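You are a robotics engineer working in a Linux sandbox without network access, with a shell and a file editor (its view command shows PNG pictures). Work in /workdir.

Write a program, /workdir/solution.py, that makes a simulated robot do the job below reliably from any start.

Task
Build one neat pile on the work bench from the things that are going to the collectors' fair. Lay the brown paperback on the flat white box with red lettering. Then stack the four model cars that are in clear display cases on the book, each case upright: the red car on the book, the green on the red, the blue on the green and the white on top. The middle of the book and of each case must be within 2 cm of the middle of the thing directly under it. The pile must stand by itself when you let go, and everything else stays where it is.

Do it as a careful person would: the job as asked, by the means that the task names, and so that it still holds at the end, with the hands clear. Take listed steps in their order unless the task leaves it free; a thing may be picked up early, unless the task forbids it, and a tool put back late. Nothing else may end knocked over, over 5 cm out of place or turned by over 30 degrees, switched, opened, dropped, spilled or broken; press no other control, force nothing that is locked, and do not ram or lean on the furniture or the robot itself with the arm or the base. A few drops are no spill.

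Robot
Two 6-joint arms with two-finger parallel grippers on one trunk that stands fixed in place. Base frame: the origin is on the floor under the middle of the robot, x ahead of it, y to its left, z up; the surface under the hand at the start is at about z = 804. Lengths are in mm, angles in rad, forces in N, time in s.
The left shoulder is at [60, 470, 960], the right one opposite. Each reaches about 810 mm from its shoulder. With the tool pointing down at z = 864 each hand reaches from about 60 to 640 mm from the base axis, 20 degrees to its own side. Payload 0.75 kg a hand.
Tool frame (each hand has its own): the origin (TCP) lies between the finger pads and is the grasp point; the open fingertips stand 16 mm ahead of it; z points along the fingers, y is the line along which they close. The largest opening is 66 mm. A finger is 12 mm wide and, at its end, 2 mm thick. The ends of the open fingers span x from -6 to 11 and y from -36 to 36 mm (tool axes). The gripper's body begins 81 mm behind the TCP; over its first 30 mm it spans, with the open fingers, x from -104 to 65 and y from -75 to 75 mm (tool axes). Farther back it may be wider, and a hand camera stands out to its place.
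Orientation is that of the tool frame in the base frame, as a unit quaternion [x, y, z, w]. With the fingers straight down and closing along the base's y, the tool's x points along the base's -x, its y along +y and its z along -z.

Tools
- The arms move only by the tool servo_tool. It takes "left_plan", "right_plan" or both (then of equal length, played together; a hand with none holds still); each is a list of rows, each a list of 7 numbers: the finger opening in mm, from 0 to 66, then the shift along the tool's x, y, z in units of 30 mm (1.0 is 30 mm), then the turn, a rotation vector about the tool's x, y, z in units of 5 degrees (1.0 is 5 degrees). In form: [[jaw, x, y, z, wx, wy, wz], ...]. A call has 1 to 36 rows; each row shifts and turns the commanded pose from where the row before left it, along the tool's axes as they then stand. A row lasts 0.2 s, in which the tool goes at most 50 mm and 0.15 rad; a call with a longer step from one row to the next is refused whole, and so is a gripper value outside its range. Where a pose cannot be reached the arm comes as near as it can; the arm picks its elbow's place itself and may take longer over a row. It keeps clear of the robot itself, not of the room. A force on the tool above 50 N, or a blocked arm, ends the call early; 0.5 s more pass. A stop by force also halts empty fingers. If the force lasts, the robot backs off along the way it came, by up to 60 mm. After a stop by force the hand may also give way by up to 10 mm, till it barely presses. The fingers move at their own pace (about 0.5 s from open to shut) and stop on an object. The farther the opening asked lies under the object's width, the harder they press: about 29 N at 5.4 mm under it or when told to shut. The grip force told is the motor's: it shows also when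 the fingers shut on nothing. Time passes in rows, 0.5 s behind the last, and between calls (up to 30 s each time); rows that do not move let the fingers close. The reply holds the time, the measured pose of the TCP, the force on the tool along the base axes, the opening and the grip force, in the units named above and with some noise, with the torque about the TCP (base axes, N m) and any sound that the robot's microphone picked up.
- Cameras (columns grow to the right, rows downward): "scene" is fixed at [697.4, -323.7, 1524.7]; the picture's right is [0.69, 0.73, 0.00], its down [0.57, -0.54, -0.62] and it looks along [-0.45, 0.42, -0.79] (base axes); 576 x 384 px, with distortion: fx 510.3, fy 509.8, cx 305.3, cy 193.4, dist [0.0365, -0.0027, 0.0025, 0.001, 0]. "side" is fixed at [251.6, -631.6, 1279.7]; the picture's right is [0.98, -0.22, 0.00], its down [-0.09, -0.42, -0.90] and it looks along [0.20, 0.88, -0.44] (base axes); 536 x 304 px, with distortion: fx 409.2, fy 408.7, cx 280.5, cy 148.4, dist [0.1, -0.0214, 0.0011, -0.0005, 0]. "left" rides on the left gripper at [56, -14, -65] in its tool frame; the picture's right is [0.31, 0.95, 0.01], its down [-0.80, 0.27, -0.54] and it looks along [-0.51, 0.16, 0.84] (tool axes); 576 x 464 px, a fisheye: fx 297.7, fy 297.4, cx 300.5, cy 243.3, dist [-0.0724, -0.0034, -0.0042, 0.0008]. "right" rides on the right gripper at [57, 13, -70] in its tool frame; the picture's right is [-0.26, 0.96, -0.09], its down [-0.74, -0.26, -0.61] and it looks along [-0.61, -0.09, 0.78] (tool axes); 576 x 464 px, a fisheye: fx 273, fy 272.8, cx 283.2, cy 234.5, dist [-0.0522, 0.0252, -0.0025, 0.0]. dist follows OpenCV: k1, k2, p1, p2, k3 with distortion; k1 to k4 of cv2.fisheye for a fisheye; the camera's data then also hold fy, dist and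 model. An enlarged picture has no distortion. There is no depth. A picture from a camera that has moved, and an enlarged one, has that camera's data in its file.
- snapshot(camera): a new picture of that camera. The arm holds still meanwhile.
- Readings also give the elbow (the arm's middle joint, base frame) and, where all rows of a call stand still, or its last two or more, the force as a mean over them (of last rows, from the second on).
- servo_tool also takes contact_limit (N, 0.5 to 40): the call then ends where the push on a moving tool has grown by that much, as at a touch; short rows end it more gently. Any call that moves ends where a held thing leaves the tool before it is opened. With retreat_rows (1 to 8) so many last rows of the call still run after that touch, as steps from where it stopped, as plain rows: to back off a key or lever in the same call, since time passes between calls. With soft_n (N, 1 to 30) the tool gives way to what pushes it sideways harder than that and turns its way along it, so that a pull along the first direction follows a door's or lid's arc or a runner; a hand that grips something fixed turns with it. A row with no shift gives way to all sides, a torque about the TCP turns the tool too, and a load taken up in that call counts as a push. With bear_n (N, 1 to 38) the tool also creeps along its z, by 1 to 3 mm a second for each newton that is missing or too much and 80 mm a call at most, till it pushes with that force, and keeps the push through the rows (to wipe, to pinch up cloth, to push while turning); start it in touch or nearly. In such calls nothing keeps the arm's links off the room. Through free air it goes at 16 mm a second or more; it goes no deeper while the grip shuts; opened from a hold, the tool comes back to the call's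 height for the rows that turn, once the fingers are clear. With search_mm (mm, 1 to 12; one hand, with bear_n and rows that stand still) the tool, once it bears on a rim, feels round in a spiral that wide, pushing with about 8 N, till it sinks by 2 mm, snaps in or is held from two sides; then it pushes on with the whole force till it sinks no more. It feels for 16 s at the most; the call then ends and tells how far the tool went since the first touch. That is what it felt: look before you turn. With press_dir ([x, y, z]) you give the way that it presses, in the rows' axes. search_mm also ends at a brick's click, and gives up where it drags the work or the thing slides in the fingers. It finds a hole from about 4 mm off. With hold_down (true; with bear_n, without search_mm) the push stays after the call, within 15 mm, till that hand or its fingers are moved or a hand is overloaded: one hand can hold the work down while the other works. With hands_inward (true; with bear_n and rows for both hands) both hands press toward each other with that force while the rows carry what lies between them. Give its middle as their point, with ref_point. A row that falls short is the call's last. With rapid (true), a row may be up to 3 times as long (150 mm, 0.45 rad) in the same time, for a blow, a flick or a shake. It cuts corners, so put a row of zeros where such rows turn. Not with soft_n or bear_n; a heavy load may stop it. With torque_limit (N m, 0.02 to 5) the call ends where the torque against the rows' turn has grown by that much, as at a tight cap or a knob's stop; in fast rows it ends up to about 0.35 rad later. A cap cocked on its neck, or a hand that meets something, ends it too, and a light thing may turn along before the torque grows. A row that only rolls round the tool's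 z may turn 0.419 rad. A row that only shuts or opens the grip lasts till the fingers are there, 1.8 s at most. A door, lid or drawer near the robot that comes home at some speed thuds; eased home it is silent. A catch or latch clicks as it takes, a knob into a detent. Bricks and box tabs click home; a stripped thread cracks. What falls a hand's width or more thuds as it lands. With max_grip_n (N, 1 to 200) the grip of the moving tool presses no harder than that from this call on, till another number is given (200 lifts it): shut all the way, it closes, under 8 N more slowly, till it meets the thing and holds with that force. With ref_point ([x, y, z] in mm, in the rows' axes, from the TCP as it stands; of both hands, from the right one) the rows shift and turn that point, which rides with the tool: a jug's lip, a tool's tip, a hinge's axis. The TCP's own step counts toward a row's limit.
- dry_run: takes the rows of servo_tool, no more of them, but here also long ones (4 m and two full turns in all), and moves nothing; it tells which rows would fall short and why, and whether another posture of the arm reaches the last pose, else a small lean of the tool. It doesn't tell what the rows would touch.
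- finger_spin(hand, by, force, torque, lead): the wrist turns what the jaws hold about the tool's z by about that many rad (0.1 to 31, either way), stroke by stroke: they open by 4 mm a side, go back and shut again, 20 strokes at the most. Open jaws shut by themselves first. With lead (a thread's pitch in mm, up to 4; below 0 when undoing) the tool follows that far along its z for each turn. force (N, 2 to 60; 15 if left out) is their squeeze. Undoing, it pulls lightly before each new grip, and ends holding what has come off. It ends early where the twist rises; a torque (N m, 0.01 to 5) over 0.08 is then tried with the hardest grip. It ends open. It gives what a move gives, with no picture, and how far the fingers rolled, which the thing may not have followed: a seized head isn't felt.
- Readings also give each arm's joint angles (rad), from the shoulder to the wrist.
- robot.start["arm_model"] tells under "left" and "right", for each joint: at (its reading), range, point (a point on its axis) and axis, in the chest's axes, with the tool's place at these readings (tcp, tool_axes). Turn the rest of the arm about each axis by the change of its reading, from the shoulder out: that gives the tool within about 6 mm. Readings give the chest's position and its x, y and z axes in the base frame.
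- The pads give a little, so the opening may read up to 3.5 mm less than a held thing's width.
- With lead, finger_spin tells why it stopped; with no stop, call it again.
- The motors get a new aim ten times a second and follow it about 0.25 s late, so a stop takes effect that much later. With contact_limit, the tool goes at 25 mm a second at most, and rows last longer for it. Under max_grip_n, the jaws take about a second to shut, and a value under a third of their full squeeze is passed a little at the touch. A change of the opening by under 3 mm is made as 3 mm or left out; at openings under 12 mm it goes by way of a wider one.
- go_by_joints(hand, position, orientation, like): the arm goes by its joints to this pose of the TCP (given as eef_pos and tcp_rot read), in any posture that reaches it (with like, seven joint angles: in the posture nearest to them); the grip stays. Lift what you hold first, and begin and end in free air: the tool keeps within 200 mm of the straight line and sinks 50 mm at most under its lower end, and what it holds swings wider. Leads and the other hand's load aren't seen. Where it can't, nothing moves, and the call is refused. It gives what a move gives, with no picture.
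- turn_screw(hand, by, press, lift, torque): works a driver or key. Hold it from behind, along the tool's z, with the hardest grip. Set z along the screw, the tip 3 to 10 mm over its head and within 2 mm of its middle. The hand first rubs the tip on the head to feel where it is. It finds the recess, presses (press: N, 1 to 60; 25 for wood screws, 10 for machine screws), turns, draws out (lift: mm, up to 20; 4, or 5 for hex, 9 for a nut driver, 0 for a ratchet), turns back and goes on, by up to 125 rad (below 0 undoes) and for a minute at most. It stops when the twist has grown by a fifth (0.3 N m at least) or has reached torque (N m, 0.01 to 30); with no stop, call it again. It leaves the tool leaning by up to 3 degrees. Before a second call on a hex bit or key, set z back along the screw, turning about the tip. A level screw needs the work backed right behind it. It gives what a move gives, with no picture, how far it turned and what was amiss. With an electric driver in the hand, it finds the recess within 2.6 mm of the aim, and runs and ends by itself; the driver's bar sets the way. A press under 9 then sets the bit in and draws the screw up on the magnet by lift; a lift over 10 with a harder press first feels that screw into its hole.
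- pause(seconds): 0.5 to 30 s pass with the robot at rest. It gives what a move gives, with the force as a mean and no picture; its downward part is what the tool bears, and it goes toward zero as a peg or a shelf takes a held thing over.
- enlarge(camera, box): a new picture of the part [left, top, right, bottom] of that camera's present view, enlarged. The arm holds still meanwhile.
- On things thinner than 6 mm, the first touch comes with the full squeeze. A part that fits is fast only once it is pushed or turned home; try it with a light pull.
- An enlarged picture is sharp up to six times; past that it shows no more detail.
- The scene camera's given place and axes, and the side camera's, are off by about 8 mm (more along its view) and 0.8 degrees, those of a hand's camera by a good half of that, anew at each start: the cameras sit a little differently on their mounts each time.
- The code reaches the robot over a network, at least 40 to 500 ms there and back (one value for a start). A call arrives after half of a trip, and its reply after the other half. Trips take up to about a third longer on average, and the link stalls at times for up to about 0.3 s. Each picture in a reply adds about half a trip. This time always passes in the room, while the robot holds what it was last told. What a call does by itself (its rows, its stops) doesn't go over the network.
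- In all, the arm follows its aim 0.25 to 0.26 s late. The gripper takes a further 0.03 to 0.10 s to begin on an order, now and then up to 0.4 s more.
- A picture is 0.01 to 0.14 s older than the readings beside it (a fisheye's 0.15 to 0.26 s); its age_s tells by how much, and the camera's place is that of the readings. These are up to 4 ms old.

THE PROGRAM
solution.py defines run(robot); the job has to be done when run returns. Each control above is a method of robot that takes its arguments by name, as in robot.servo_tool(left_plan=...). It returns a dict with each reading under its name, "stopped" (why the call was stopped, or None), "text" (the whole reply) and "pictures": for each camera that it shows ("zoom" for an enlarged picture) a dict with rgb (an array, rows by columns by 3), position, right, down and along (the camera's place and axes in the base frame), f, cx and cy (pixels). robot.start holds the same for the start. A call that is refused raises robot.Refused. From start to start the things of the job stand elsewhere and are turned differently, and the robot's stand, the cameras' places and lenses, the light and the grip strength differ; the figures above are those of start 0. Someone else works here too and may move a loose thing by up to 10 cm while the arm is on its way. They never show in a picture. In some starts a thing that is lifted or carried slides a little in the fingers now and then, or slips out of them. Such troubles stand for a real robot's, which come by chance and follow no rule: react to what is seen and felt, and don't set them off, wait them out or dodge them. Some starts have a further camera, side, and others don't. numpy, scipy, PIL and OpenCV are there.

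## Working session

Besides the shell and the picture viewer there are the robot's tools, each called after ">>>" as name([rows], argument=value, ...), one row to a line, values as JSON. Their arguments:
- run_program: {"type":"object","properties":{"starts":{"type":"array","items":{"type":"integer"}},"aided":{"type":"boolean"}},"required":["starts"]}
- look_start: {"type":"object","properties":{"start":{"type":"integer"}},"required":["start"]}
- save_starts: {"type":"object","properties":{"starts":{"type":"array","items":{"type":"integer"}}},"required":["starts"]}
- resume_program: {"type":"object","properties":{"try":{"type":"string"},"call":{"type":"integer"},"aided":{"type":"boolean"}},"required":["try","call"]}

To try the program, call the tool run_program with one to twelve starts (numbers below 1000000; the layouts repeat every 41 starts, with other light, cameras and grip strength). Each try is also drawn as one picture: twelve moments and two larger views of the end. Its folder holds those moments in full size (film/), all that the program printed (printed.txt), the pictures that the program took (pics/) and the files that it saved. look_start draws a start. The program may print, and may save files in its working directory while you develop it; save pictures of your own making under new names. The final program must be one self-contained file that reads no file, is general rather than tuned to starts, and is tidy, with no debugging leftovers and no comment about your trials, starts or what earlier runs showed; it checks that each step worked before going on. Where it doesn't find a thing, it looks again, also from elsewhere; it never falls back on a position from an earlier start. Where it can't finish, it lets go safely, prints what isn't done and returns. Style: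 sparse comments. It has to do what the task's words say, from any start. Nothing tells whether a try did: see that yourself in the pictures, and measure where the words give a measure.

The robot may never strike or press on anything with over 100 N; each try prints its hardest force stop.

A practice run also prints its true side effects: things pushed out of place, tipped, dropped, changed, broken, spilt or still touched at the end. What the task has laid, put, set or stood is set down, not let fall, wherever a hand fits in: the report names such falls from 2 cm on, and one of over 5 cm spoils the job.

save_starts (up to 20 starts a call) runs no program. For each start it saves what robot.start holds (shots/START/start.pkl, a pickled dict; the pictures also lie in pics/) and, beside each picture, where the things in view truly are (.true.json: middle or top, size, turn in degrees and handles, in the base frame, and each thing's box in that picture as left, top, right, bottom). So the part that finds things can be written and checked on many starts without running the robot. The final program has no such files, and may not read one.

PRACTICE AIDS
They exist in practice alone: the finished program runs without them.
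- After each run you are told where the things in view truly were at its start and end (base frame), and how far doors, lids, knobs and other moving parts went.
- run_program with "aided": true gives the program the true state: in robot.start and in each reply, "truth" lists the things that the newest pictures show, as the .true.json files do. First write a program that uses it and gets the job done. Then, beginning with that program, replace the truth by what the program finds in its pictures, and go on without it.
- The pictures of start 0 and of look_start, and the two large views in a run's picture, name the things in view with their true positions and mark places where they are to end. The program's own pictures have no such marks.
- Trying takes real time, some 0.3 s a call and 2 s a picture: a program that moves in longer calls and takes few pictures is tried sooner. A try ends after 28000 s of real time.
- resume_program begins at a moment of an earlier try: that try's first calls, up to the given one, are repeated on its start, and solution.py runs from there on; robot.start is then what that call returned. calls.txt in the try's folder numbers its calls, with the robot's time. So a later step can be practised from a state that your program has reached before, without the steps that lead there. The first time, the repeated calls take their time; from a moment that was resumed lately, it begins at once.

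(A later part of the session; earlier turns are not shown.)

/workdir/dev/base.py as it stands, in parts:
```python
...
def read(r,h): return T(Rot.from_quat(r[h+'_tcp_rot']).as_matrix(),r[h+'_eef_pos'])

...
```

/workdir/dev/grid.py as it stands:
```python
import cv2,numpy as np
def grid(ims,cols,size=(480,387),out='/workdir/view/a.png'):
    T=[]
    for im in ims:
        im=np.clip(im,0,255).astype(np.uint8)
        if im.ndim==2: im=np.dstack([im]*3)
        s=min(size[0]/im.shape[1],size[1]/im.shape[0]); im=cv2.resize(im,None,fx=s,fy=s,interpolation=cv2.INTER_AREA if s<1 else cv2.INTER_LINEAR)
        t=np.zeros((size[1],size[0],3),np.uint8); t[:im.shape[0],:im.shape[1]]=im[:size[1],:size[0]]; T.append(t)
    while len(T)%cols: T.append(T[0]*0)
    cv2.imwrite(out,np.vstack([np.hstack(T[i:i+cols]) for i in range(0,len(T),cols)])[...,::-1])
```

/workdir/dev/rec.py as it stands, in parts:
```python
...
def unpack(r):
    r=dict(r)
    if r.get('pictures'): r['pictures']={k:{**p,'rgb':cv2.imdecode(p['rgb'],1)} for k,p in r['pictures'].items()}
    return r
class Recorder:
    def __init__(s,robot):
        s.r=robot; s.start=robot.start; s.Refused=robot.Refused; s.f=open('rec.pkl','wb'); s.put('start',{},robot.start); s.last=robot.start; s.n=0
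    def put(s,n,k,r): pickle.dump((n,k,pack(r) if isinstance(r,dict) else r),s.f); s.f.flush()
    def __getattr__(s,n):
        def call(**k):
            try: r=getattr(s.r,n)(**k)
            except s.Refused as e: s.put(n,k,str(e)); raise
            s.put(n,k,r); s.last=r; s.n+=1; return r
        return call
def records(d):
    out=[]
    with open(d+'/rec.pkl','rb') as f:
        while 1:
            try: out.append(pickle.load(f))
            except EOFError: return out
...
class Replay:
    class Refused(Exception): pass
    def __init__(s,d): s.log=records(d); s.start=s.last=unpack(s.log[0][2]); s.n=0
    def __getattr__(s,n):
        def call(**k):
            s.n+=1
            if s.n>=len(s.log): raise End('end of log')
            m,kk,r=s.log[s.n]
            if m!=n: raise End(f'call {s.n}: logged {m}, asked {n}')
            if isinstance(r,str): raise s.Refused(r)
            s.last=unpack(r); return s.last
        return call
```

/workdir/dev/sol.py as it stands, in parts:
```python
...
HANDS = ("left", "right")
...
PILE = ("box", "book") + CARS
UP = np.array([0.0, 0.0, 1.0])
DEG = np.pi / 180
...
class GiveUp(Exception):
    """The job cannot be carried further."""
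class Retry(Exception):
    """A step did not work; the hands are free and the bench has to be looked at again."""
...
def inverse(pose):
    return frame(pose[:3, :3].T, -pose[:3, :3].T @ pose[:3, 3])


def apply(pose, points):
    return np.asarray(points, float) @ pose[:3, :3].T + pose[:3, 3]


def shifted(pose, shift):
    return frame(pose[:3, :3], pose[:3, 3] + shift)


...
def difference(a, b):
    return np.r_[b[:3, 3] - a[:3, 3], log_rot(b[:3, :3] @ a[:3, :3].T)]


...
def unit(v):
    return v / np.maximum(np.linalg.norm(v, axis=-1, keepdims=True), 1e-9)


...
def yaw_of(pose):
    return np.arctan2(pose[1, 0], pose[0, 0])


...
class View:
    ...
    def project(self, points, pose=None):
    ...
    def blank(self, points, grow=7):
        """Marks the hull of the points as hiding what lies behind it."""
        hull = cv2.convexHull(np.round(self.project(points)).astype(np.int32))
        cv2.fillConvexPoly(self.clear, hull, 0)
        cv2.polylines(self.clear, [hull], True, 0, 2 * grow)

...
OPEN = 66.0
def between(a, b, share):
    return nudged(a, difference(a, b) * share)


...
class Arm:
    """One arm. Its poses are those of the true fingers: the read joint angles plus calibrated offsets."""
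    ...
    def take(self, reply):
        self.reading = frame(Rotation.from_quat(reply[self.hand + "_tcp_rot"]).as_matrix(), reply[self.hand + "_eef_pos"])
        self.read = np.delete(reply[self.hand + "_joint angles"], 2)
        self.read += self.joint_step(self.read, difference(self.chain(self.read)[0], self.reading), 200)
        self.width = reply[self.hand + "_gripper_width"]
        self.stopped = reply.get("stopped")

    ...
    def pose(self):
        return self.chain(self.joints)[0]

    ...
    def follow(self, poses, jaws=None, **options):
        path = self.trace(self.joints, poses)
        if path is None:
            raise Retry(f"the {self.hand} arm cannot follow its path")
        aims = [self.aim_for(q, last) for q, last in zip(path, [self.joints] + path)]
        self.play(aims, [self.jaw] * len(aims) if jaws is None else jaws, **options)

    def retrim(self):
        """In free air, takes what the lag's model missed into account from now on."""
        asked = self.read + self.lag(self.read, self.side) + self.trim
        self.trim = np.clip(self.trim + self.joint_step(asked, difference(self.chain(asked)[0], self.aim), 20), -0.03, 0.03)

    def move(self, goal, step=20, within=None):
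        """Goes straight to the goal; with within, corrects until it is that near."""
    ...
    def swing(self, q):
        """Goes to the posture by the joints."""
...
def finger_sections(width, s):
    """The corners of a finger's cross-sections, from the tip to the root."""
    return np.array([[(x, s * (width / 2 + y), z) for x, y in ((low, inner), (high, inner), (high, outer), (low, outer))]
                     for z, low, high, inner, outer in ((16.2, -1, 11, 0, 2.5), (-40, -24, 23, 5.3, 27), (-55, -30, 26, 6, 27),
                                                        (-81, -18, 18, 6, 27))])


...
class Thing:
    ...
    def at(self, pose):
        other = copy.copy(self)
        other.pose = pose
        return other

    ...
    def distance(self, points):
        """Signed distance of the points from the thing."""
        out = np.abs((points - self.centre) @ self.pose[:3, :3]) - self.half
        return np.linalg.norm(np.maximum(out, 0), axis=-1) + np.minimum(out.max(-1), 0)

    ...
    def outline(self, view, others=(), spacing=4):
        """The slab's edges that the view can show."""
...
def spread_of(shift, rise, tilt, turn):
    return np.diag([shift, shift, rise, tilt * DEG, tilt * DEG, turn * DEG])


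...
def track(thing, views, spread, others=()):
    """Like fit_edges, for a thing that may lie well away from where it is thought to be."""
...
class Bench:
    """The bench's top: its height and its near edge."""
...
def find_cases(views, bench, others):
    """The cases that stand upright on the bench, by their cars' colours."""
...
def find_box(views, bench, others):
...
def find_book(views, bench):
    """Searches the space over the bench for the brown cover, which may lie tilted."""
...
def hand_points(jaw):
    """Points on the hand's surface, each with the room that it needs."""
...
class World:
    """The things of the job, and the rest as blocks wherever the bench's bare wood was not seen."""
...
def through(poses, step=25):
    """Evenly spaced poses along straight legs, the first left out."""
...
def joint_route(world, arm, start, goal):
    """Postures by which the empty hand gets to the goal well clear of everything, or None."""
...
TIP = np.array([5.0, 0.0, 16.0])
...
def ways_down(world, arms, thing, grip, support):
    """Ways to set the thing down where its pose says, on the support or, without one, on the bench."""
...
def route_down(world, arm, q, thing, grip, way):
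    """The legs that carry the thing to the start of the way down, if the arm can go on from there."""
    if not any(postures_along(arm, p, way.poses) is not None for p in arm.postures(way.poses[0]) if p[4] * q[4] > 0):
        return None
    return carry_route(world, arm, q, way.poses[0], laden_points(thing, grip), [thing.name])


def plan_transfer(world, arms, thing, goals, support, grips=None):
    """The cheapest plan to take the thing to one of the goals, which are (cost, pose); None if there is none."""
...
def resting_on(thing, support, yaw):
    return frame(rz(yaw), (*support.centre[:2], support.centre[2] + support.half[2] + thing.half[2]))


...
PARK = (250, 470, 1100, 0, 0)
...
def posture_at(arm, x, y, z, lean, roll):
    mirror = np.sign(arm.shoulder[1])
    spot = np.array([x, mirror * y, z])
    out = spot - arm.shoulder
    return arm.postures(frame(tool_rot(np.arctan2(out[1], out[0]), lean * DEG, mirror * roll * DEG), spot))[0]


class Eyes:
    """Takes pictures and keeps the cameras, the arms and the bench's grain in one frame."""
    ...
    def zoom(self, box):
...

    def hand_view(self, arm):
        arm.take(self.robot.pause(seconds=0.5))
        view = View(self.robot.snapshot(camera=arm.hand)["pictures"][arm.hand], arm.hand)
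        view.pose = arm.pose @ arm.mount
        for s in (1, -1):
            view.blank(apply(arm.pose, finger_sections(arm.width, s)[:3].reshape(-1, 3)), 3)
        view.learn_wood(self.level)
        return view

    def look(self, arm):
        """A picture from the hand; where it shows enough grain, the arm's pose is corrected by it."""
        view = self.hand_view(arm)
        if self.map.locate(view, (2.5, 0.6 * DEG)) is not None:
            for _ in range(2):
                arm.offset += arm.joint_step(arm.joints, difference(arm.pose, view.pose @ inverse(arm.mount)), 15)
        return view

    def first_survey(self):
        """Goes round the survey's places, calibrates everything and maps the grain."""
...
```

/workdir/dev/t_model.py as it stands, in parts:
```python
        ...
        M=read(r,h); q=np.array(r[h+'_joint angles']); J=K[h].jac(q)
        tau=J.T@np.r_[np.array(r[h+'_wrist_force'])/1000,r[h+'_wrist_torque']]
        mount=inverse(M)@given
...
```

View /workdir/view/a.png

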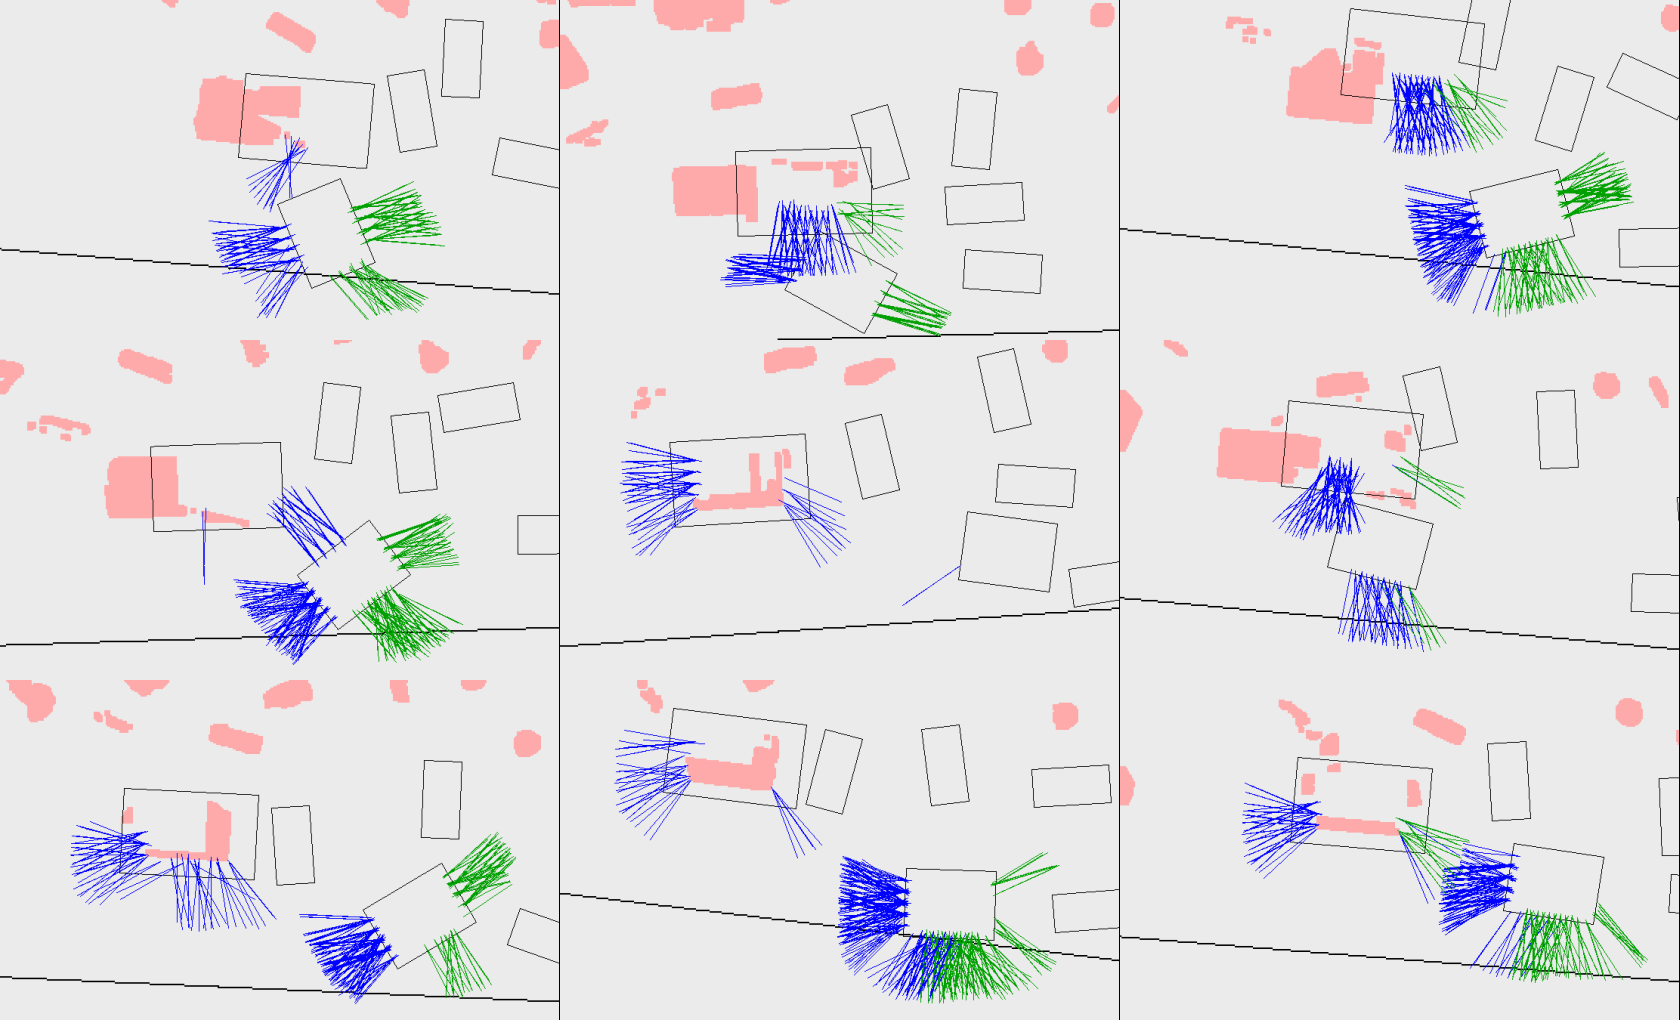

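```bash
cd /workdir && python - <<'E'
p='src/h_eyes.py'; s=open(p).read()
s=s.replace('''    def hand_view(self, arm):''','''    def close_up(self, *things):
        """The scene camera's enlarged picture of the things as a list, empty if they are out of its view."""
        pixels = self.scene.project(np.concatenate([thing.corners for thing in things]))
        size = np.array(self.scene.clear.shape[::-1])
        middle, half = (pixels.max(0) + pixels.min(0)) / 2, np.maximum(np.ptp(pixels, axis=0) / 2 + 18, size / 8)
        low, high = np.maximum(middle - half, 0), np.minimum(middle + half, size)
        return [self.zoom(np.r_[low, high])] if np.all(high - low > 45) else []

    def hand_view(self, arm):''')
s=s.replace('''            view.blank(apply(arm.pose, finger_sections(arm.width, s)[:3].reshape(-1, 3)), 3)''','''            sections = finger_sections(arm.width, s)
            view.blank(apply(arm.pose, np.linspace(sections[:2], sections[1:3], 8).reshape(-1, 3)), 4)''')
s=s.rstrip('\n')+'\n\n\n'
open(p,'w').write(s)
E
cat > src/i_job.py <<'E'
# ---------------------------------------------------------------- the job

class Job:
    def __init__(self, robot):
        self.arms = [Arm(robot, hand) for hand in HANDS]
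        self.eyes = Eyes(robot, self.arms)
        views = self.eyes.first_survey()
        self.bench = Bench(views, self.eyes.map)
        book = find_book(views, self.bench)
        box = find_box(views, self.bench, [book])
        self.world = World(self.bench, dict(find_cases(views, self.bench, [book, box]), book=book, box=box), views)

    @property
    def things(self):
        return self.world.things

    def travel(self, arm, posture):
        if np.abs(arm.joints - posture).max() < 0.05:
            return
        route = joint_route(self.world, arm, arm.joints, posture)
        if route is None:
            raise Retry(f"no free way for the {arm.hand} arm")
        arm.offset = arm.calibrated.copy()
        for q in route:
            for part in np.linspace(arm.joints, q, int(np.abs(q - arm.joints).max() / 0.9) + 2)[1:]:
                arm.swing(part)

    def take_turn(self, arm, posture):
        for other in self.arms:
            if other is not arm:
                self.travel(other, posture_at(other, *PARK))
        self.travel(arm, posture)

    def see(self, name, views, spread):
        """Updates the thing's pose from the views."""
        thing, share = track(self.things[name], views, spread, self.things.values())
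        dbg_see(self, thing, views, share)  # dbg
        if share < 0.4:
            raise Retry(f"the {name} is not where it was")
        self.things[name] = thing
        return thing

    def see_held(self, arm, views):
        name, grip = arm.held
        tool = arm.pose
        thing = self.things[name] = self.things[name].at(tool @ inverse(grip))
        turns = tool[:3, :3] * np.array([1 if thing.cased else 4, 9, 1 if thing.cased else 2]) * DEG
        spread = np.block([[tool[:3, :3] * [5, 1, 5], np.cross(turns.T, thing.centre - apply(tool, TIP)).T], [np.zeros((3, 3)), turns]])
        arm.held = name, inverse(self.see(name, views, spread).pose) @ tool

    def feel_to(self, arm, goal, stages):
        """Goes to the goal in stages and gives up at the first that the hand falls short of."""
        start = arm.pose
        way = unit(goal[:3, 3] - start[:3, 3])
        for share in stages:
            stage = between(start, goal, share)
            arm.move(stage, 6)
            dbg("feel", difference(arm.pose, stage)[:3], way)  # dbg
            if difference(arm.pose, stage)[:3] @ way > 6:
                arm.move(start, 10)
                raise Retry("the fingers met something")

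    def pick(self, plan):
        arm, thing = plan.arm, plan.way_in.thing
        _, ready, inside, lifted = (inverse(thing.pose) @ pose for pose in plan.way_in.poses)
        self.take_turn(arm, plan.posture)
        loose = 0.0 if thing.cased else 1.0
        thing = self.see(thing.name, [self.eyes.look(arm)] + self.eyes.close_up(thing), spread_of(6, 0.3 + loose, loose, 4))
        arm.jaw = plan.way_in.jaw
        arm.move(thing.pose @ ready, 15, 2)
        thing = self.see(thing.name, [self.eyes.look(arm)], spread_of(3, 0.3 + 2.5 * loose, loose, 2))
        arm.move(thing.pose @ ready, 6, 1.2)
        self.feel_to(arm, thing.pose @ inside, (0.6, 1))
        if thing.cased:
            arm.grip(0)
        else:
            arm.follow(through([arm.pose, between(arm.pose, thing.pose @ plan.grip, 0.0)], 99), [30.0])
            arm.grip(0)
        dbg("grip", arm.width)  # dbg
        arm.held = thing.name, inverse(thing.pose) @ arm.pose if thing.cased else plan.grip
        arm.move(thing.pose @ lifted, 10)
        dbg("lifted", arm.width)  # dbg
        self.see_held(arm, [self.eyes.look(arm)] + self.eyes.close_up(thing.at(arm.pose @ inverse(plan.grip))))

    def carry(self, arm, legs):
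        poses = through([arm.pose] + legs, 3)
        count = int(len(poses) / 5) + 2
        steps = np.arange(1, count + 1) / count
        arm.follow([poses[int(round(t * (len(poses) - 1)))] for t in steps * steps * (3 - 2 * steps)])

    def place(self, arm, goal, support):
        name = arm.held[0]

        def way_down(goal):
            for way in ways_down(self.world, [arm], self.things[name].at(goal), arm.held[1], support):
                if way.cost < np.inf:
                    return way
            raise Retry("no way down")

        way = way_down(goal)
        self.carry(arm, route_down(self.world, arm, arm.joints, self.things[name], arm.held[1], way))
        views = [self.eyes.look(arm)] + self.eyes.close_up(way.thing, support, self.things[name].at(arm.pose @ inverse(arm.held[1])))
        self.see_held(arm, views)
        dbg_see(self, *track(support, views, spread_of(3, 1, 0, 2), self.things.values())[:1], views, -1)  # dbg
        way = way_down(goal)
        _, down, released, out, away = way.poses
        arm.retrim()
        arm.move(shifted(down, 9 * UP), 8, 1.2)
        arm.move(shifted(down, -3 * UP), 3)
        dbg("down", difference(down, arm.pose)[:3])  # dbg
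        if way.thing.cased:
            arm.grip(OPEN)
        else:
            poses = [between(down, released, t) for t in np.linspace(0.1, 1, 10)]
            arm.follow(poses, np.linspace(26, OPEN, 10))
        arm.held = None
        self.things[name] = way.thing
        dbg("released", difference(released, arm.pose)[:3])  # dbg
        arm.move(out, 7)
        arm.move(away, 15)
        self.see(name, [self.eyes.look(arm)] + self.eyes.close_up(way.thing), spread_of(6, 1.5, 0.5, 4))

    def work(self):
        for below, name in zip(PILE, PILE[1:]):
            thing, support = self.things[name], self.things[below]
            goals = [(3 * (k % 6 != 0) + 3 * (k % 3 != 0), resting_on(thing, support, yaw_of(support.pose) + k * np.pi / 6)) for k in range(12)]
            plan = plan_transfer(self.world, self.arms, thing, goals, support)
            dbg_plan(plan)  # dbg
            if plan is None:
                raise GiveUp("no plan")
            self.pick(plan)
            self.place(plan.arm, resting_on(thing, support, yaw_of(plan.way_down.thing.pose)), support)


def run(robot):
    try:
        Job(robot).work()
    except (Retry, GiveUp) as trouble:
        print(trouble)
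E
cat > dev/dbg.py <<'E'

# ---- dev only
import time as _time
np.set_printoptions(precision=1,suppress=True,linewidth=200)
DBG=dict(robot=None,n=0,dir='.',log=None,t0=_time.time())
def dbg(*a):
    r=DBG['robot']
    if r is None: return
    if DBG['log'] is None: DBG['log']=open(DBG['dir']+'/log.txt','w')
    print('[%d %.0fs]'%(r.n,r.t),*[round(float(x),2) if isinstance(x,(float,np.floating)) else x for x in a],file=DBG['log'],flush=True)
def dbg_plan(p):
    if p is None: return dbg('plan NONE')
    w=p.way_in.poses[2]; d=p.way_down.poses[2]
    dbg('PLAN %s %s c%.1f(%.1f %.1f) tip%s head %.0f>%.0f pitch %.0f>%.0f jaw%.0f'%(p.way_in.thing.name,p.arm.hand,p.cost,p.way_in.cost,p.way_down.cost,apply(p.grip,TIP).round(),np.arctan2(w[1,2],w[0,2])/DEG,np.arctan2(d[1,2],d[0,2])/DEG,-np.arcsin(np.clip(w[2,2],-1,1))/DEG,-np.arcsin(np.clip(d[2,2],-1,1))/DEG,p.way_in.jaw),p.way_in.thing.centre,'>',p.way_down.thing.centre,round(yaw_of(p.way_down.thing.pose)/DEG))
def dbg_see(job,thing,views,share):
    if DBG['robot'] is None: return
    old=job.things.get(thing.name,thing); d=difference(old.pose,thing.pose); DBG['n']+=1; counts=[]
    for k,v in enumerate(views):
        im=np.ascontiguousarray((v.rgb*(0.7+0.3*v.clear[...,None])).clip(0,255).astype(np.uint8))
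        for t,c in ((old,(255,0,255)),(thing,(0,255,0))):
            o=t.outline(v,job.things.values())
            for p in v.project(apply(t.pose,o.points)): cv2.circle(im,tuple(int(round(x)) for x in p),1,c,-1)
        counts.append(len(o.points))
        cv2.putText(im,'%d %s %.2f'%(DBG['n'],thing.name,share),(5,25),0,0.8,(0,255,255),2)
        cv2.imwrite('%s/see%03d_%d.jpg'%(DBG['dir'],DBG['n'],k),im[...,::-1])
    dbg('see#%d'%DBG['n'],thing.name,'share %.2f'%share,counts,'moved',d[:3],d[3:]/DEG,'at',thing.centre)
E
cat > build.sh <<'E'
#!/bin/bash
cd /workdir; cat src/*.py dev/dbg.py > dev/sol.py; cat src/*.py | grep -v '# dbg$' > dev/final.py
E
python - <<'E'
p='/workdir/dev/rec.py'; s=open(p).read()
s=s.replace("s.last=robot.start; s.n=0","s.last=robot.start; s.n=0; s.t=0").replace("s.last=r; s.n+=1; return r","s.last=r; s.n+=1; s.t=r.get('t',s.t); return r")
s=s.replace("unpack(s.log[0][2]); s.n=0","unpack(s.log[0][2]); s.n=0; s.t=0").replace("s.last=unpack(r); return s.last","s.last=unpack(r); s.t=r.get('t',s.t); return s.last")
s=s.replace("except s.Refused as e: s.put(n,k,str(e)); raise","except s.Refused as e: s.put(n,k,str(e)); s.n+=1; raise")
open(p,'w').write(s)
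E
cat > solution.py <<'E'
import sys; sys.path.insert(0,'/workdir/dev')
import sol
from rec import Recorder
def run(robot):
    robot=sol.DBG['robot']=Recorder(robot)
    sol.run(robot)
E
./build.sh; python -c "
import sys; sys.path.insert(0,'dev'); import sol"
```

```text
(no output)
```

>>> run_program(starts=[33,5])

```text
start 33: the program ran to its end; ended at 276 s after 156 calls; force stops 0; side effects: none; picture: runs/011_start33/film.png
truly, at the start (base frame, mm): paperback middle [548.0, 307.0, 862.0], turned -97.0 degrees; document box middle [357.0, 21.0, 819.0], turned -92.0 degrees; cased model car middle [532.0, 175.0, 828.0], turned -15.0 degrees; cased model car middle [541.0, 28.0, 828.0], turned 7.0 degrees; cased model car middle [349.0, -167.0, 828.0], turned -86.0 degrees; cased model car middle [514.0, -139.0, 828.0], turned -86.0 degrees; paint jar cap middle [606.0, -131.0, 844.0], turned -125.0 degrees; paint jar middle [606.0, -131.0, 821.0], turned -125.0 degrees; flat rechargeable battery middle [583.0, -246.0, 811.0], turned -32.0 degrees
truly, at the end (base frame, mm): paperback middle [342.0, 43.0, 845.0], turned -42.0 degrees; document box middle [355.0, 25.0, 819.0], turned -92.0 degrees; cased model car middle [343.0, 43.0, 879.0], turned 88.0 degrees; cased model car middle [343.0, 44.0, 926.0], turned -92.0 degrees; cased model car middle [339.0, -232.0, 828.0], turned -87.0 degrees; cased model car middle [514.0, -139.0, 828.0], turned -86.0 degrees; flat rechargeable battery middle [583.0, -246.0, 811.0], turned -32.0 degrees; paint jar cap middle [606.0, -131.0, 844.0], turned -125.0 degrees; paint jar middle [606.0, -131.0, 821.0], turned -125.0 degrees; resin window mould middle [615.0, -398.0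, 811.0], turned -94.0 degrees; paint jar cap middle [716.0, -233.0, 844.0], turned -114.0 degrees; paint jar middle [716.0, -233.0, 821.0], turned -114.0 degrees; paint jar cap middle [748.0, -108.0, 844.0], turned -143.0 degrees; paint jar middle [748.0, -108.0, 821.0], turned -143.0 degrees; resin window mould middle [614.0, -494.0, 811.0], turned -115.0 degrees; parts box middle [548.0, 306.0, 828.0], turned -97.0 degrees
truly, parts that move: front wheels turns from 0 (shut) to 360 (open) degrees: -0 at the start, -0 to -0 on the way, -0 at the end; rear wheels turns from 0 (shut) to 360 (open) degrees: -0 at the start, -0 to -0 on the way, -0 at the end; front wheels turns from 0 (shut) to 360 (open) degrees: -0 at the start, -0 to -0 on the way, -0 at the end; rear wheels turns from 0 (shut) to 360 (open) degrees: -0 at the start, -0 to -0 on the way, -0 at the end; front wheels turns from 0 (shut) to 360 (open) degrees: -0 at the start, -0 to -0 on the way, -0 at the end; rear wheels turns from 0 (shut) to 360 (open) degrees: -0 at the start, -0 to -0 on the way, -0 at the end; press lever turns from 0 (shut) to 85 (open) degrees: -0 at the start, -0 to -0 on the way, -0 at the end
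the blue is not where it was

start 5: the program ran to its end; ended at 109 s after 75 calls; force stops 0; side effects: safe papers was pushed out of place; picture: runs/011_start5/film.png
truly, at the start (base frame, mm): paperback middle [567.0, 146.0, 871.0], turned 173.0 degrees; document box middle [362.0, 4.0, 823.0], turned -76.0 degrees; cased model car middle [607.0, 50.0, 832.0], turned -12.0 degrees; cased model car middle [500.0, -53.0, 832.0], turned -17.0 degrees; cased model car middle [317.0, -175.0, 832.0], turned -89.0 degrees; cased model car middle [529.0, -166.0, 832.0], turned -115.0 degrees; scrap sedan middle [684.0, 635.0, 819.0], turned -107.0 degrees; paint jar cap middle [616.0, -197.0, 848.0], turned -98.0 degrees; paint jar middle [616.0, -197.0, 825.0], turned -98.0 degrees
truly, at the end (base frame, mm): paperback middle [391.0, -13.0, 842.0], turned -171.0 degrees; document box middle [313.0, -24.0, 823.0], turned -81.0 degrees; cased model car middle [607.0, 50.0, 832.0], turned -12.0 degrees; cased model car middle [501.0, -54.0, 832.0], turned -18.0 degrees; cased model car middle [317.0, -175.0, 832.0], turned -89.0 degrees; cased model car middle [529.0, -166.0, 832.0], turned -115.0 degrees; paint jar cap middle [616.0, -197.0, 848.0], turned -98.0 degrees; paint jar middle [616.0, -197.0, 825.0], turned -98.0 degrees; flat rechargeable battery middle [573.0, -312.0, 815.0], turned -7.0 degrees; parts box middle [519.0, 252.0, 835.0], turned -97.0 degrees; paint jar cap middle [635.0, -262.0, 848.0], turned -53.0 degrees; paint jar middle [635.0, -262.0, 825.0], turned -53.0 degrees
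truly, parts that move: front wheels turns from 0 (shut) to 360 (open) degrees: -0 at the start, -0 to -0 on the way, -0 at the end; rear wheels turns from 0 (shut) to 360 (open) degrees: -0 at the start, -0 to -0 on the way, -0 at the end; front wheels turns from 0 (shut) to 360 (open) degrees: -0 at the start, -0 to -0 on the way, -0 at the end; front wheels turns from 0 (shut) to 360 (open) degrees: -0 at the start, -0 to -0 on the way, -0 at the end; rear wheels turns from 0 (shut) to 360 (open) degrees: -0 at the start, -0 to -0 on the way, -0 at the end; rear wheels turns from 0 (shut) to 360 (open) degrees: -0 at the start, -0 to -0 on the way, -0 at the end; battery contact spring slides from 0 (shut) to 2 (open) mm: -0 at the start, -0 to -0 on the way, -0 at the end
the book is not where it was
```

```bash
cd /workdir && cat runs/011_start33/log.txt runs/011_start5/log.txt; cat > dev/sees.py <<'E'
import sys,glob,cv2; sys.path.insert(0,'/workdir/dev')
from grid import grid
F=[]
for a in sys.argv[1:]:
    if '_' in a: d='/workdir/runs/'+a.replace('_','_start')
    else:
        lo,hi=(a.split('-')*2)[:2]
        for n in range(int(lo),int(hi)+1): F+=sorted(glob.glob(d+'/see%03d_*.jpg'%n))
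grid([cv2.imread(f)[...,::-1] for f in F],min(len(F),4 if len(F)>6 else 3),(440,350) if len(F)>6 else (576,464))
E
python dev/sees.py 011_5 1-6
```

```text
[46 72s] PLAN book left c2.9(0.4 0.7) tip[66. 38.  0.] head -67>-62 pitch 12>19 jaw66 [545.7 308.2 858.1] > [353.4  25.1 841.2] 88
[54 92s] see#1 book share 0.89 [196, 223] moved [ 0.1  0.2 -0.2] [-0.1  0.  -0.1] at [545.8 308.4 857.9]
[58 100s] see#2 book share 0.94 [207] moved [-0.7 -0.   0.5] [-0.3 -0.2 -0.4] at [545.2 308.4 858.3]
[60 105s] feel [-0.2 -0.2  0.2] [ 0.4 -0.9 -0.1]
[61 106s] feel [-0.6  0.2  0.1] [ 0.4 -0.9 -0.1]
[63 110s] grip 22.4
[64 113s] lifted 21.7
[67 115s] see#3 book share 0.93 [154, 178] moved [-1.7 -0.5  3.1] [-1.5 -0.9  1.1] at [542.9 306.8 955.3]
[71 125s] see#4 book share 0.86 [157, 176] moved [1.6 2.6 0.4] [ 0.2 -0.1 -1.2] at [353.8  27.  902.4]
[71 125s] see#5 box share -1.00 [150, 93] moved [ 0.3 -0.7  0.5] [0.  0.  0.2] at [353.6  22.5 815.7]
[74 133s] down [ 1.2 -0.6 -1.5]
[75 136s] released [ 0.9 -1.5  0.6]
[80 143s] see#6 book share 0.81 [186, 221] moved [-14.7  19.4  -0.1] [-0.4  0.2 -0.4] at [338.7  46.5 841. ]
[80 143s] PLAN red left c0.0(0.0 0.0) tip[  0.   0. -10.] head 165>-92 pitch 90>90 jaw66 [528.1 177.  823.7] > [338.7  46.5 875.5] -92
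[89 157s] see#7 red share 0.97 [78, 54] moved [0.3 0.1 0. ] [ 0.   0.  -0.1] at [528.4 177.1 823.7]
[92 163s] see#8 red share 0.97 [78] moved [-0.1 -0.   0.1] [ 0.   0.  -0.1] at [528.3 177.  823.8]
[94 168s] feel [-1.3 -0.6  0.4] [ 0. -0. -1.]
[95 170s] feel [-1.3 -0.5 -1.3] [ 0. -0. -1.]
[96 171s] grip 49.4
[97 174s] lifted 49.4
[100 176s] see#9 red share 0.87 [71, 0] moved [0.1 1.2 0.2] [0.2 0.1 0.1] at [528.1 176.6 892. ]
[104 185s] see#10 red share 0.89 [70, 0] moved [-0.2 -0.4 -0.5] [ 0.8  0.1 -0.3] at [338.2  46.  898.8]
[104 185s] see#11 book share -1.00 [61, 177] moved [ 0.4 -0.2  0.3] [ 0.  -0.  -0.1] at [339.1  46.3 841.3]
[106 191s] down [ 0.4 -0.3  0.3]
[107 193s] released [ 0.6 -0.1  0.3]
[112 199s] see#12 red share 0.82 [78, 55] moved [ 0.6  0.7 -0.1] [ 0.3 -0.1 -0. ] at [339.3  47.2 875.4]
[112 199s] PLAN green left c1.2(0.0 0.0) tip[  3.   0. -10.] head 7>-92 pitch 51>51 jaw66 [537.2  29.7 823.7] > [339.3  47.2 922.4] -92
[118 208s] see#13 green share 0.86 [65, 54] moved [ 0.3 -0.2  0. ] [0.  0.  0.2] at [537.5  29.5 823.7]
[121 213s] see#14 green share 0.87 [61] moved [ 1.4 -0.4 -0.2] [0. 0. 0.] at [539.   29.1 823.5]
[123 218s] feel [2.2 1.2 0.3] [-0.  0. -1.]
[124 220s] feel [2.1 0.3 1.7] [-0.  0. -1.]
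[125 222s] grip 49.0
[126 225s] lifted 49.0
[129 226s] see#15 green share 0.72 [63, 0] moved [-5.9 -0.4  8.3] [  2.4 -15.4   0.6] at [533.9  28.1 902. ]
[133 236s] see#16 green share 0.61 [63, 0] moved [ 0.1 -0.2 -0.6] [ 1.4 -0.3  0.2] at [333.9  46.4 948.7]
[133 236s] see#17 red share -1.00 [25, 47] moved [-0.3  0.1 -0.1] [-0.   0.   0.2] at [339.   47.3 875.3]
[138 246s] down [ 1.2 -0.9  8.5]
[139 248s] released [ 1.5 -1.5  9.2]
[144 255s] see#18 green share 0.67 [78, 63] moved [ 0.2 -1.4 -0.3] [0.  0.1 0.2] at [339.5  45.8 922.1]
[144 255s] PLAN blue right c0.6(0.0 0.0) tip[  2.   0. -10.] head 94>88 pitch 62>62 jaw66 [ 344.7 -164.5  823.7] > [339.5  45.8 969.1] 88
[152 268s] see#19 blue share 0.92 [78, 51] moved [ 0.   0.1 -0.1] [0. 0. 0.] at [ 344.7 -164.4  823.6]
[156 275s] see#20 blue share 0.00 [78] moved [0. 0. 0.] [0. 0. 0.] at [ 344.7 -164.4  823.6]
[44 52s] PLAN book right c9.2(0.9 7.0) tip[-55.  34.   0.] head 40>29 pitch 21>25 jaw66 [571.6 151.4 871. ] > [366.4   6.8 849.5] 74
[50 69s] see#1 book share 0.97 [201, 223] moved [0.1 0.6 0.4] [ 0.1 -0.   0.1] at [571.7 152.  871.4]
[53 74s] see#2 book share 0.97 [177] moved [-0.9 -0.7  0.1] [ 0.3 -0.1  0.6] at [570.8 151.3 871.5]
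[55 78s] feel [0.7 0.8 0.1] [ 0.8  0.6 -0.2]
[56 80s] feel [ 0.3  0.3 -0.2] [ 0.8  0.6 -0.2]
[58 82s] grip 22.9
[59 86s] lifted 21.8
[62 86s] see#3 book share 0.97 [100, 130] moved [ 6.1 -1.   1.8] [ 0.9 -1.8 -2.9] at [577.9 151.  956. ]
[66 93s] see#4 book share 0.86 [99, 129] moved [-1.2 -0.8  0.2] [-0.2  0.3 -0.1] at [370.8  -0.8 904.2]
[66 93s] see#5 box share -1.00 [95, 115] moved [-0.1 -0.5 -0.6] [ 0.   0.  -0.1] at [366.3   6.2 822.9]
[69 99s] down [ 0.3  1.1 -0.6]
[70 102s] released [0.  1.5 1.6]
[75 108s] see#6 book share 0.15 [200, 223] moved [ 10.3 -11.9  -0.4] [-0.4  0.6 -5.8] at [376.8  -5.2 849.1]
```

View /workdir/view/a.png

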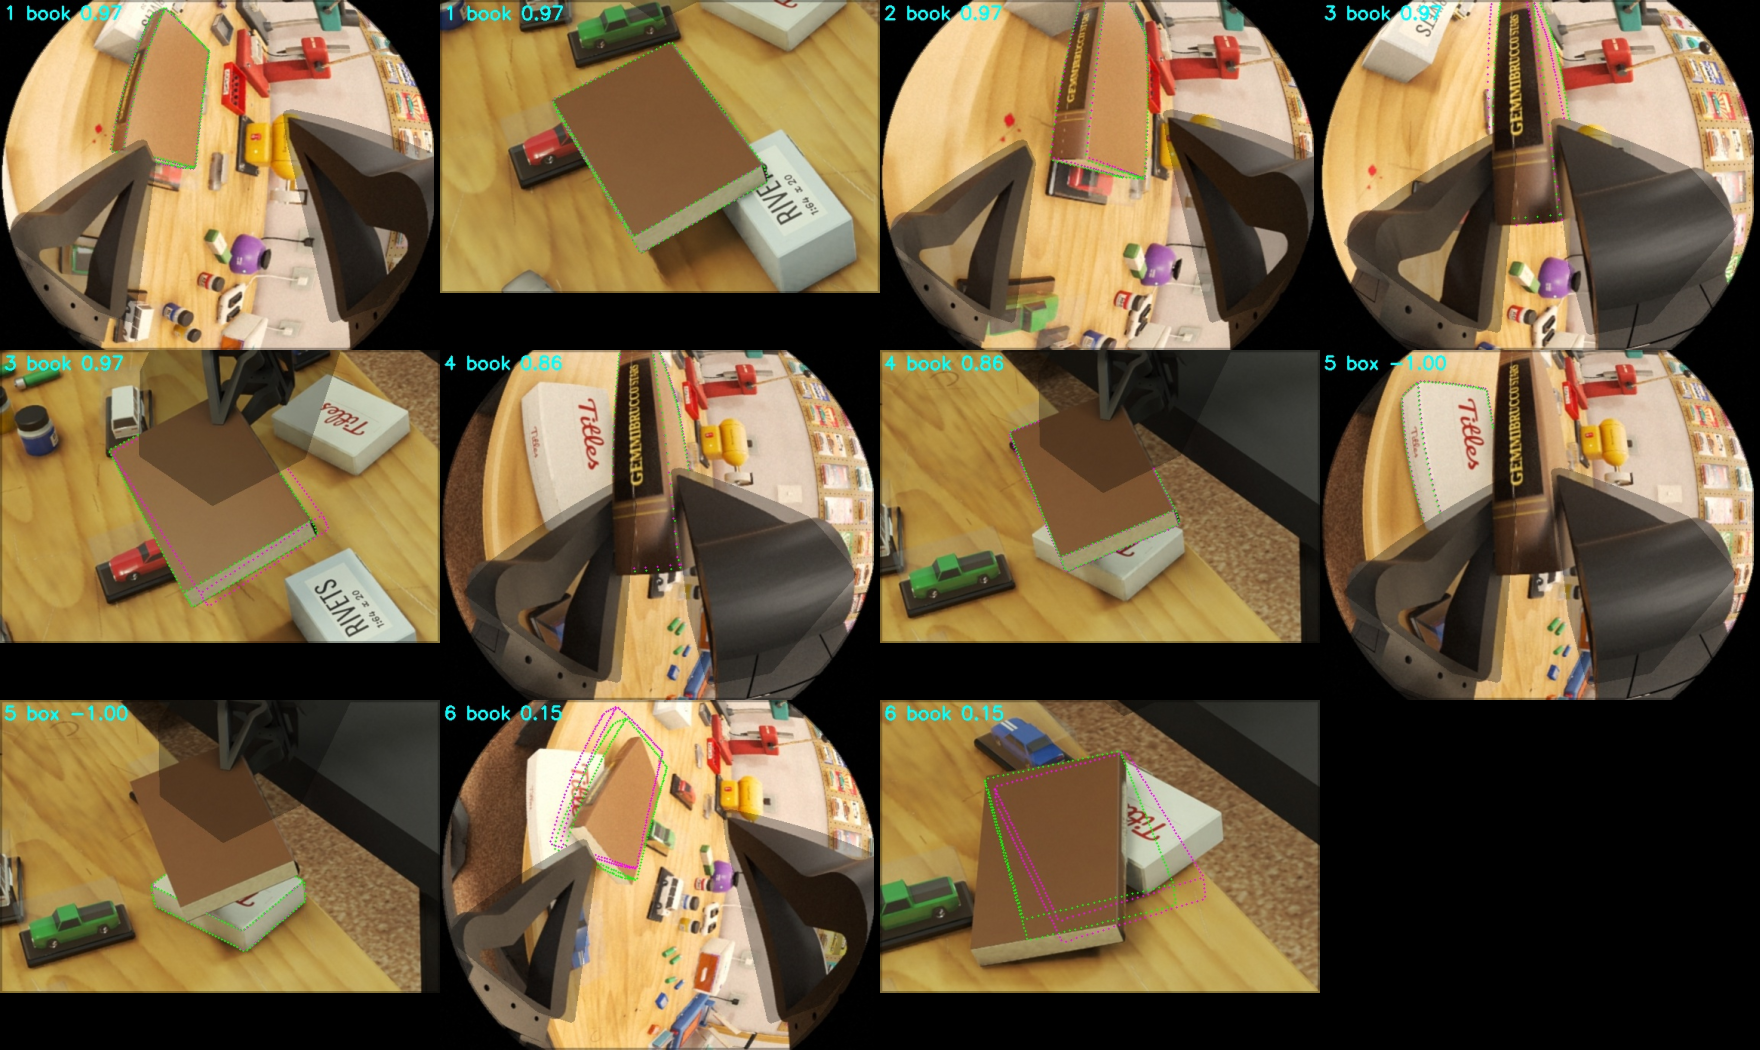

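```bash
cd /workdir && cat > dev/calls.py <<'E'
import sys; sys.path.insert(0,'/workdir/dev')
from rec import *
L=records('/workdir/runs/'+sys.argv[1].replace('_','_start'))
for i in range(int(sys.argv[2]),min(int(sys.argv[3])+1,len(L))):
    n,k,r=L[i]; h=k.get('hand') or next((x for x in('left','right') if x+'_plan' in k),None)
    if isinstance(r,str): print(i,n,r); continue
    if h: print(i,n[:5],h[0],len(k.get(h+'_plan',[])),r['t'],r[h+'_eef_pos'],'F',r[h+'_wrist_force'],'w',r[h+'_gripper_width'],r[h+'_finger_force'],r['stopped'] or '',[l for l in r['text'].split('\n') if not l.startswith(('left','right','chest','t:'))] or '')
E
python dev/calls.py 011_5 67 72; python dev/calls.py 011_33 72 77; python dev/calls.py 011_33 134 141; ls runs/011_start5/film; python -c "
import sys,glob; sys.path.insert(0,'dev')
import cv2
from grid import grid
F=sorted(glob.glob('runs/011_start5/film/*'))
grid([cv2.imread(f)[...,::-1] for f in F[-4:]],2,(800,560))
"
```

```text
67 servo r 8 96.2 [314.7, -51.7, 871.2] F [-3.2, -9.7, 5.6] w 21.8 29.9  
68 servo r 1 97.0 [315.3, -49.1, 871.3] F [-3.4, -12.8, 4.6] w 21.8 30.3  
69 servo r 7 99.0 [315.4, -48.6, 861.4] F [-3.2, -10.8, 7.5] w 21.5 30.0  
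70 servo r 10 101.6 [319.2, -40.8, 853.5] F [-2.9, -3.0, -11.3] w 65.8 0.8  
71 servo r 11 104.4 [281.6, -62.4, 868.4] F [4.6, 13.1, -12.0] w 65.8 0.4  
72 servo r 10 107.2 [262.7, -70.5, 962.8] F [-0.2, 0.0, -8.1] w 65.5 0.1  
72 servo l 8 129.7 [320.0, 108.0, 890.8] F [-4.9, 8.2, 7.9] w 21.7 33.4  
73 servo l 1 130.8 [321.5, 108.1, 889.7] F [-6.9, 7.1, 8.2] w 21.7 33.0  
74 servo l 6 133.0 [322.5, 107.4, 879.4] F [-4.5, 9.0, 9.0] w 21.7 32.9  
75 servo l 10 135.9 [327.3, 102.0, 869.3] F [-3.6, 3.2, -14.6] w 65.7 0.3  
76 servo l 9 138.8 [312.4, 131.7, 877.2] F [6.9, -10.2, -13.9] w 65.7 0.2  
77 servo l 10 141.8 [299.9, 150.4, 969.0] F [7.5, -10.0, -9.7] w 65.7 0.0  
134 servo l 4 239.8 [344.2, 42.7, 943.6] F [3.6, -5.5, 13.6] w 49.0 32.8  
135 servo l 1 241.0 [344.5, 45.7, 938.0] F [3.9, -5.1, 13.0] w 49.4 32.7  
136 servo l 1 242.1 [344.8, 46.5, 934.2] F [-8.9, 12.8, 6.2] w 49.4 33.2  
137 servo l 1 243.4 [344.5, 46.4, 933.7] F [-5.2, 9.8, 9.3] w 49.0 32.5  
138 servo l 7 245.9 [344.3, 44.6, 933.3] F [3.1, -0.4, 24.3] w 49.0 33.0  
139 servo l 2 248.1 [344.7, 44.1, 933.9] F [6.0, -4.4, 3.0] w 66.1 0.0  
140 servo l 12 251.4 [339.5, 78.9, 969.0] F [2.0, -3.8, -8.1] w 66.1 0.0  
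141 servo l 6 253.6 [337.8, 94.2, 1002.4] F [0.3, -0.6, -9.6] w 66.1 0.0  
00_0s.png
01_6s.png
02_18s.png
03_25s.png
04_36s.png
05_42s.png
06_65s.png
07_73s.png
08_85s.png
09_92s.png
10_104s.png
11_109s.png
```

View /workdir/view/a.png

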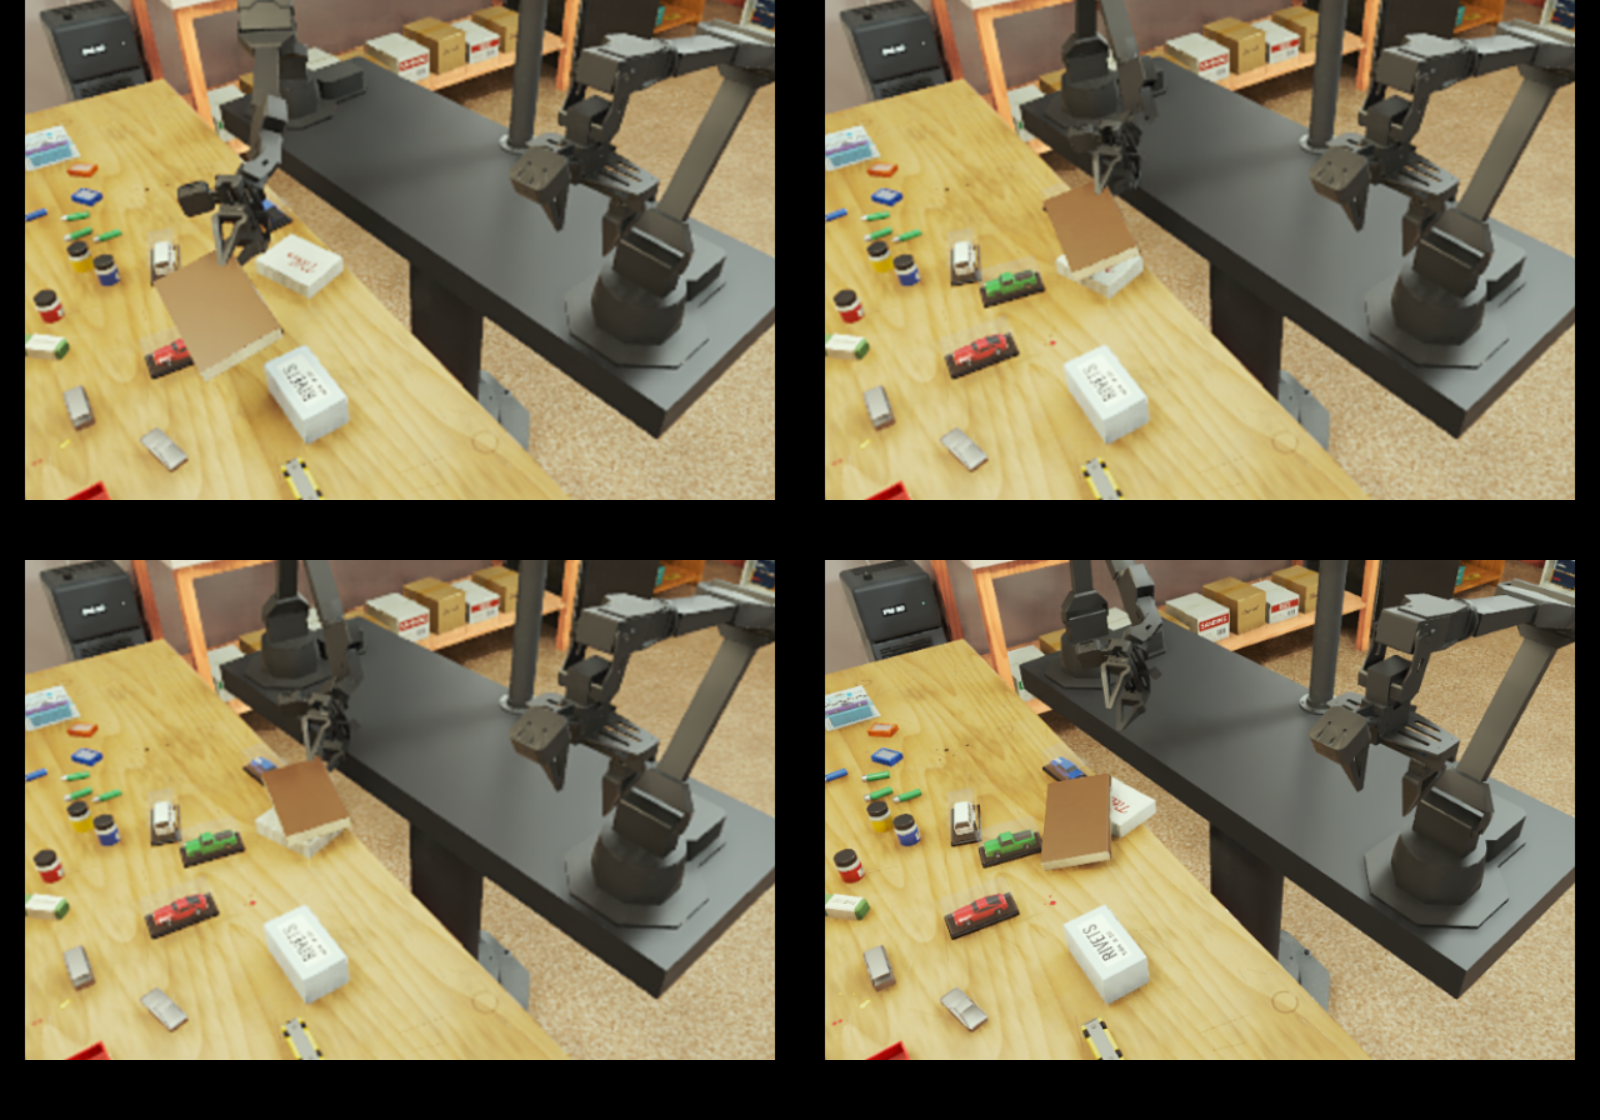

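```bash
cd /workdir && sed -n 66,74p runs/011_start5/calls.txt; cat >> dev/rec.py <<'E'
class Hybrid:
    """Replays an earlier try's log up to call n, then talks to the live robot."""
    def __init__(s,d,n,robot): s.old=Replay(d); s.upto=n; s.live=robot; s.start=s.old.start; s.Refused=s.old.Refused=robot.Refused
    def __getattr__(s,n): return getattr(s.old if s.old.n<s.upto else s.live,n)
E
cat > solution.py <<'E'
import sys; sys.path.insert(0,'/workdir/dev')
import sol
from sol import *
from rec import *
class Stop(BaseException): pass
def run(robot):
    robot=sol.DBG['robot']=Recorder(Hybrid('/workdir/runs/011_start5',69,robot))
    job=Job(robot); f=Arm.follow
    def follow(arm,poses,jaws=None,**k):
        if robot.n==69:
            def look():
                V=[job.eyes.hand_view(arm)]+job.eyes.close_up(job.things['box'],job.things['book'])
                b=job.see('book',V,spread_of(4,5,5,3)); dbg('tilt',b.pose[:3,2]/DEG,'lower tip',apply(arm.pose,TIP-[0,np.sign(arm.pose[2,1])*arm.width/2,0]),'box top',job.things['box'].top,'w',arm.width,'fingergap',b.distance(apply(arm.pose,hand_points(round(arm.width))[:,:3])).min(),[(t['centre'],t['foot_top_z']) for t in robot.last['truth'] if t['name'] in('paperback','document box')])
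            job.things['book']=job.things['book'].at(arm.pose@inverse(arm.held[1])); look()
            for a,b in((0,3),(3,6),(6,10)):
                f(arm,poses[a:b],jaws[a:b]); look()
            raise Stop
        f(arm,poses,jaws,**k)
    Arm.follow=follow
    try: job.work()
    except Stop: pass
E
```

```text
66 93.3 s enlarge
67 96.2 s servo_tool
68 97.0 s servo_tool
69 99.0 s servo_tool
70 101.6 s servo_tool
71 104.4 s servo_tool
72 107.2 s servo_tool
73 108.3 s pause
74 108.4 s snapshot
```

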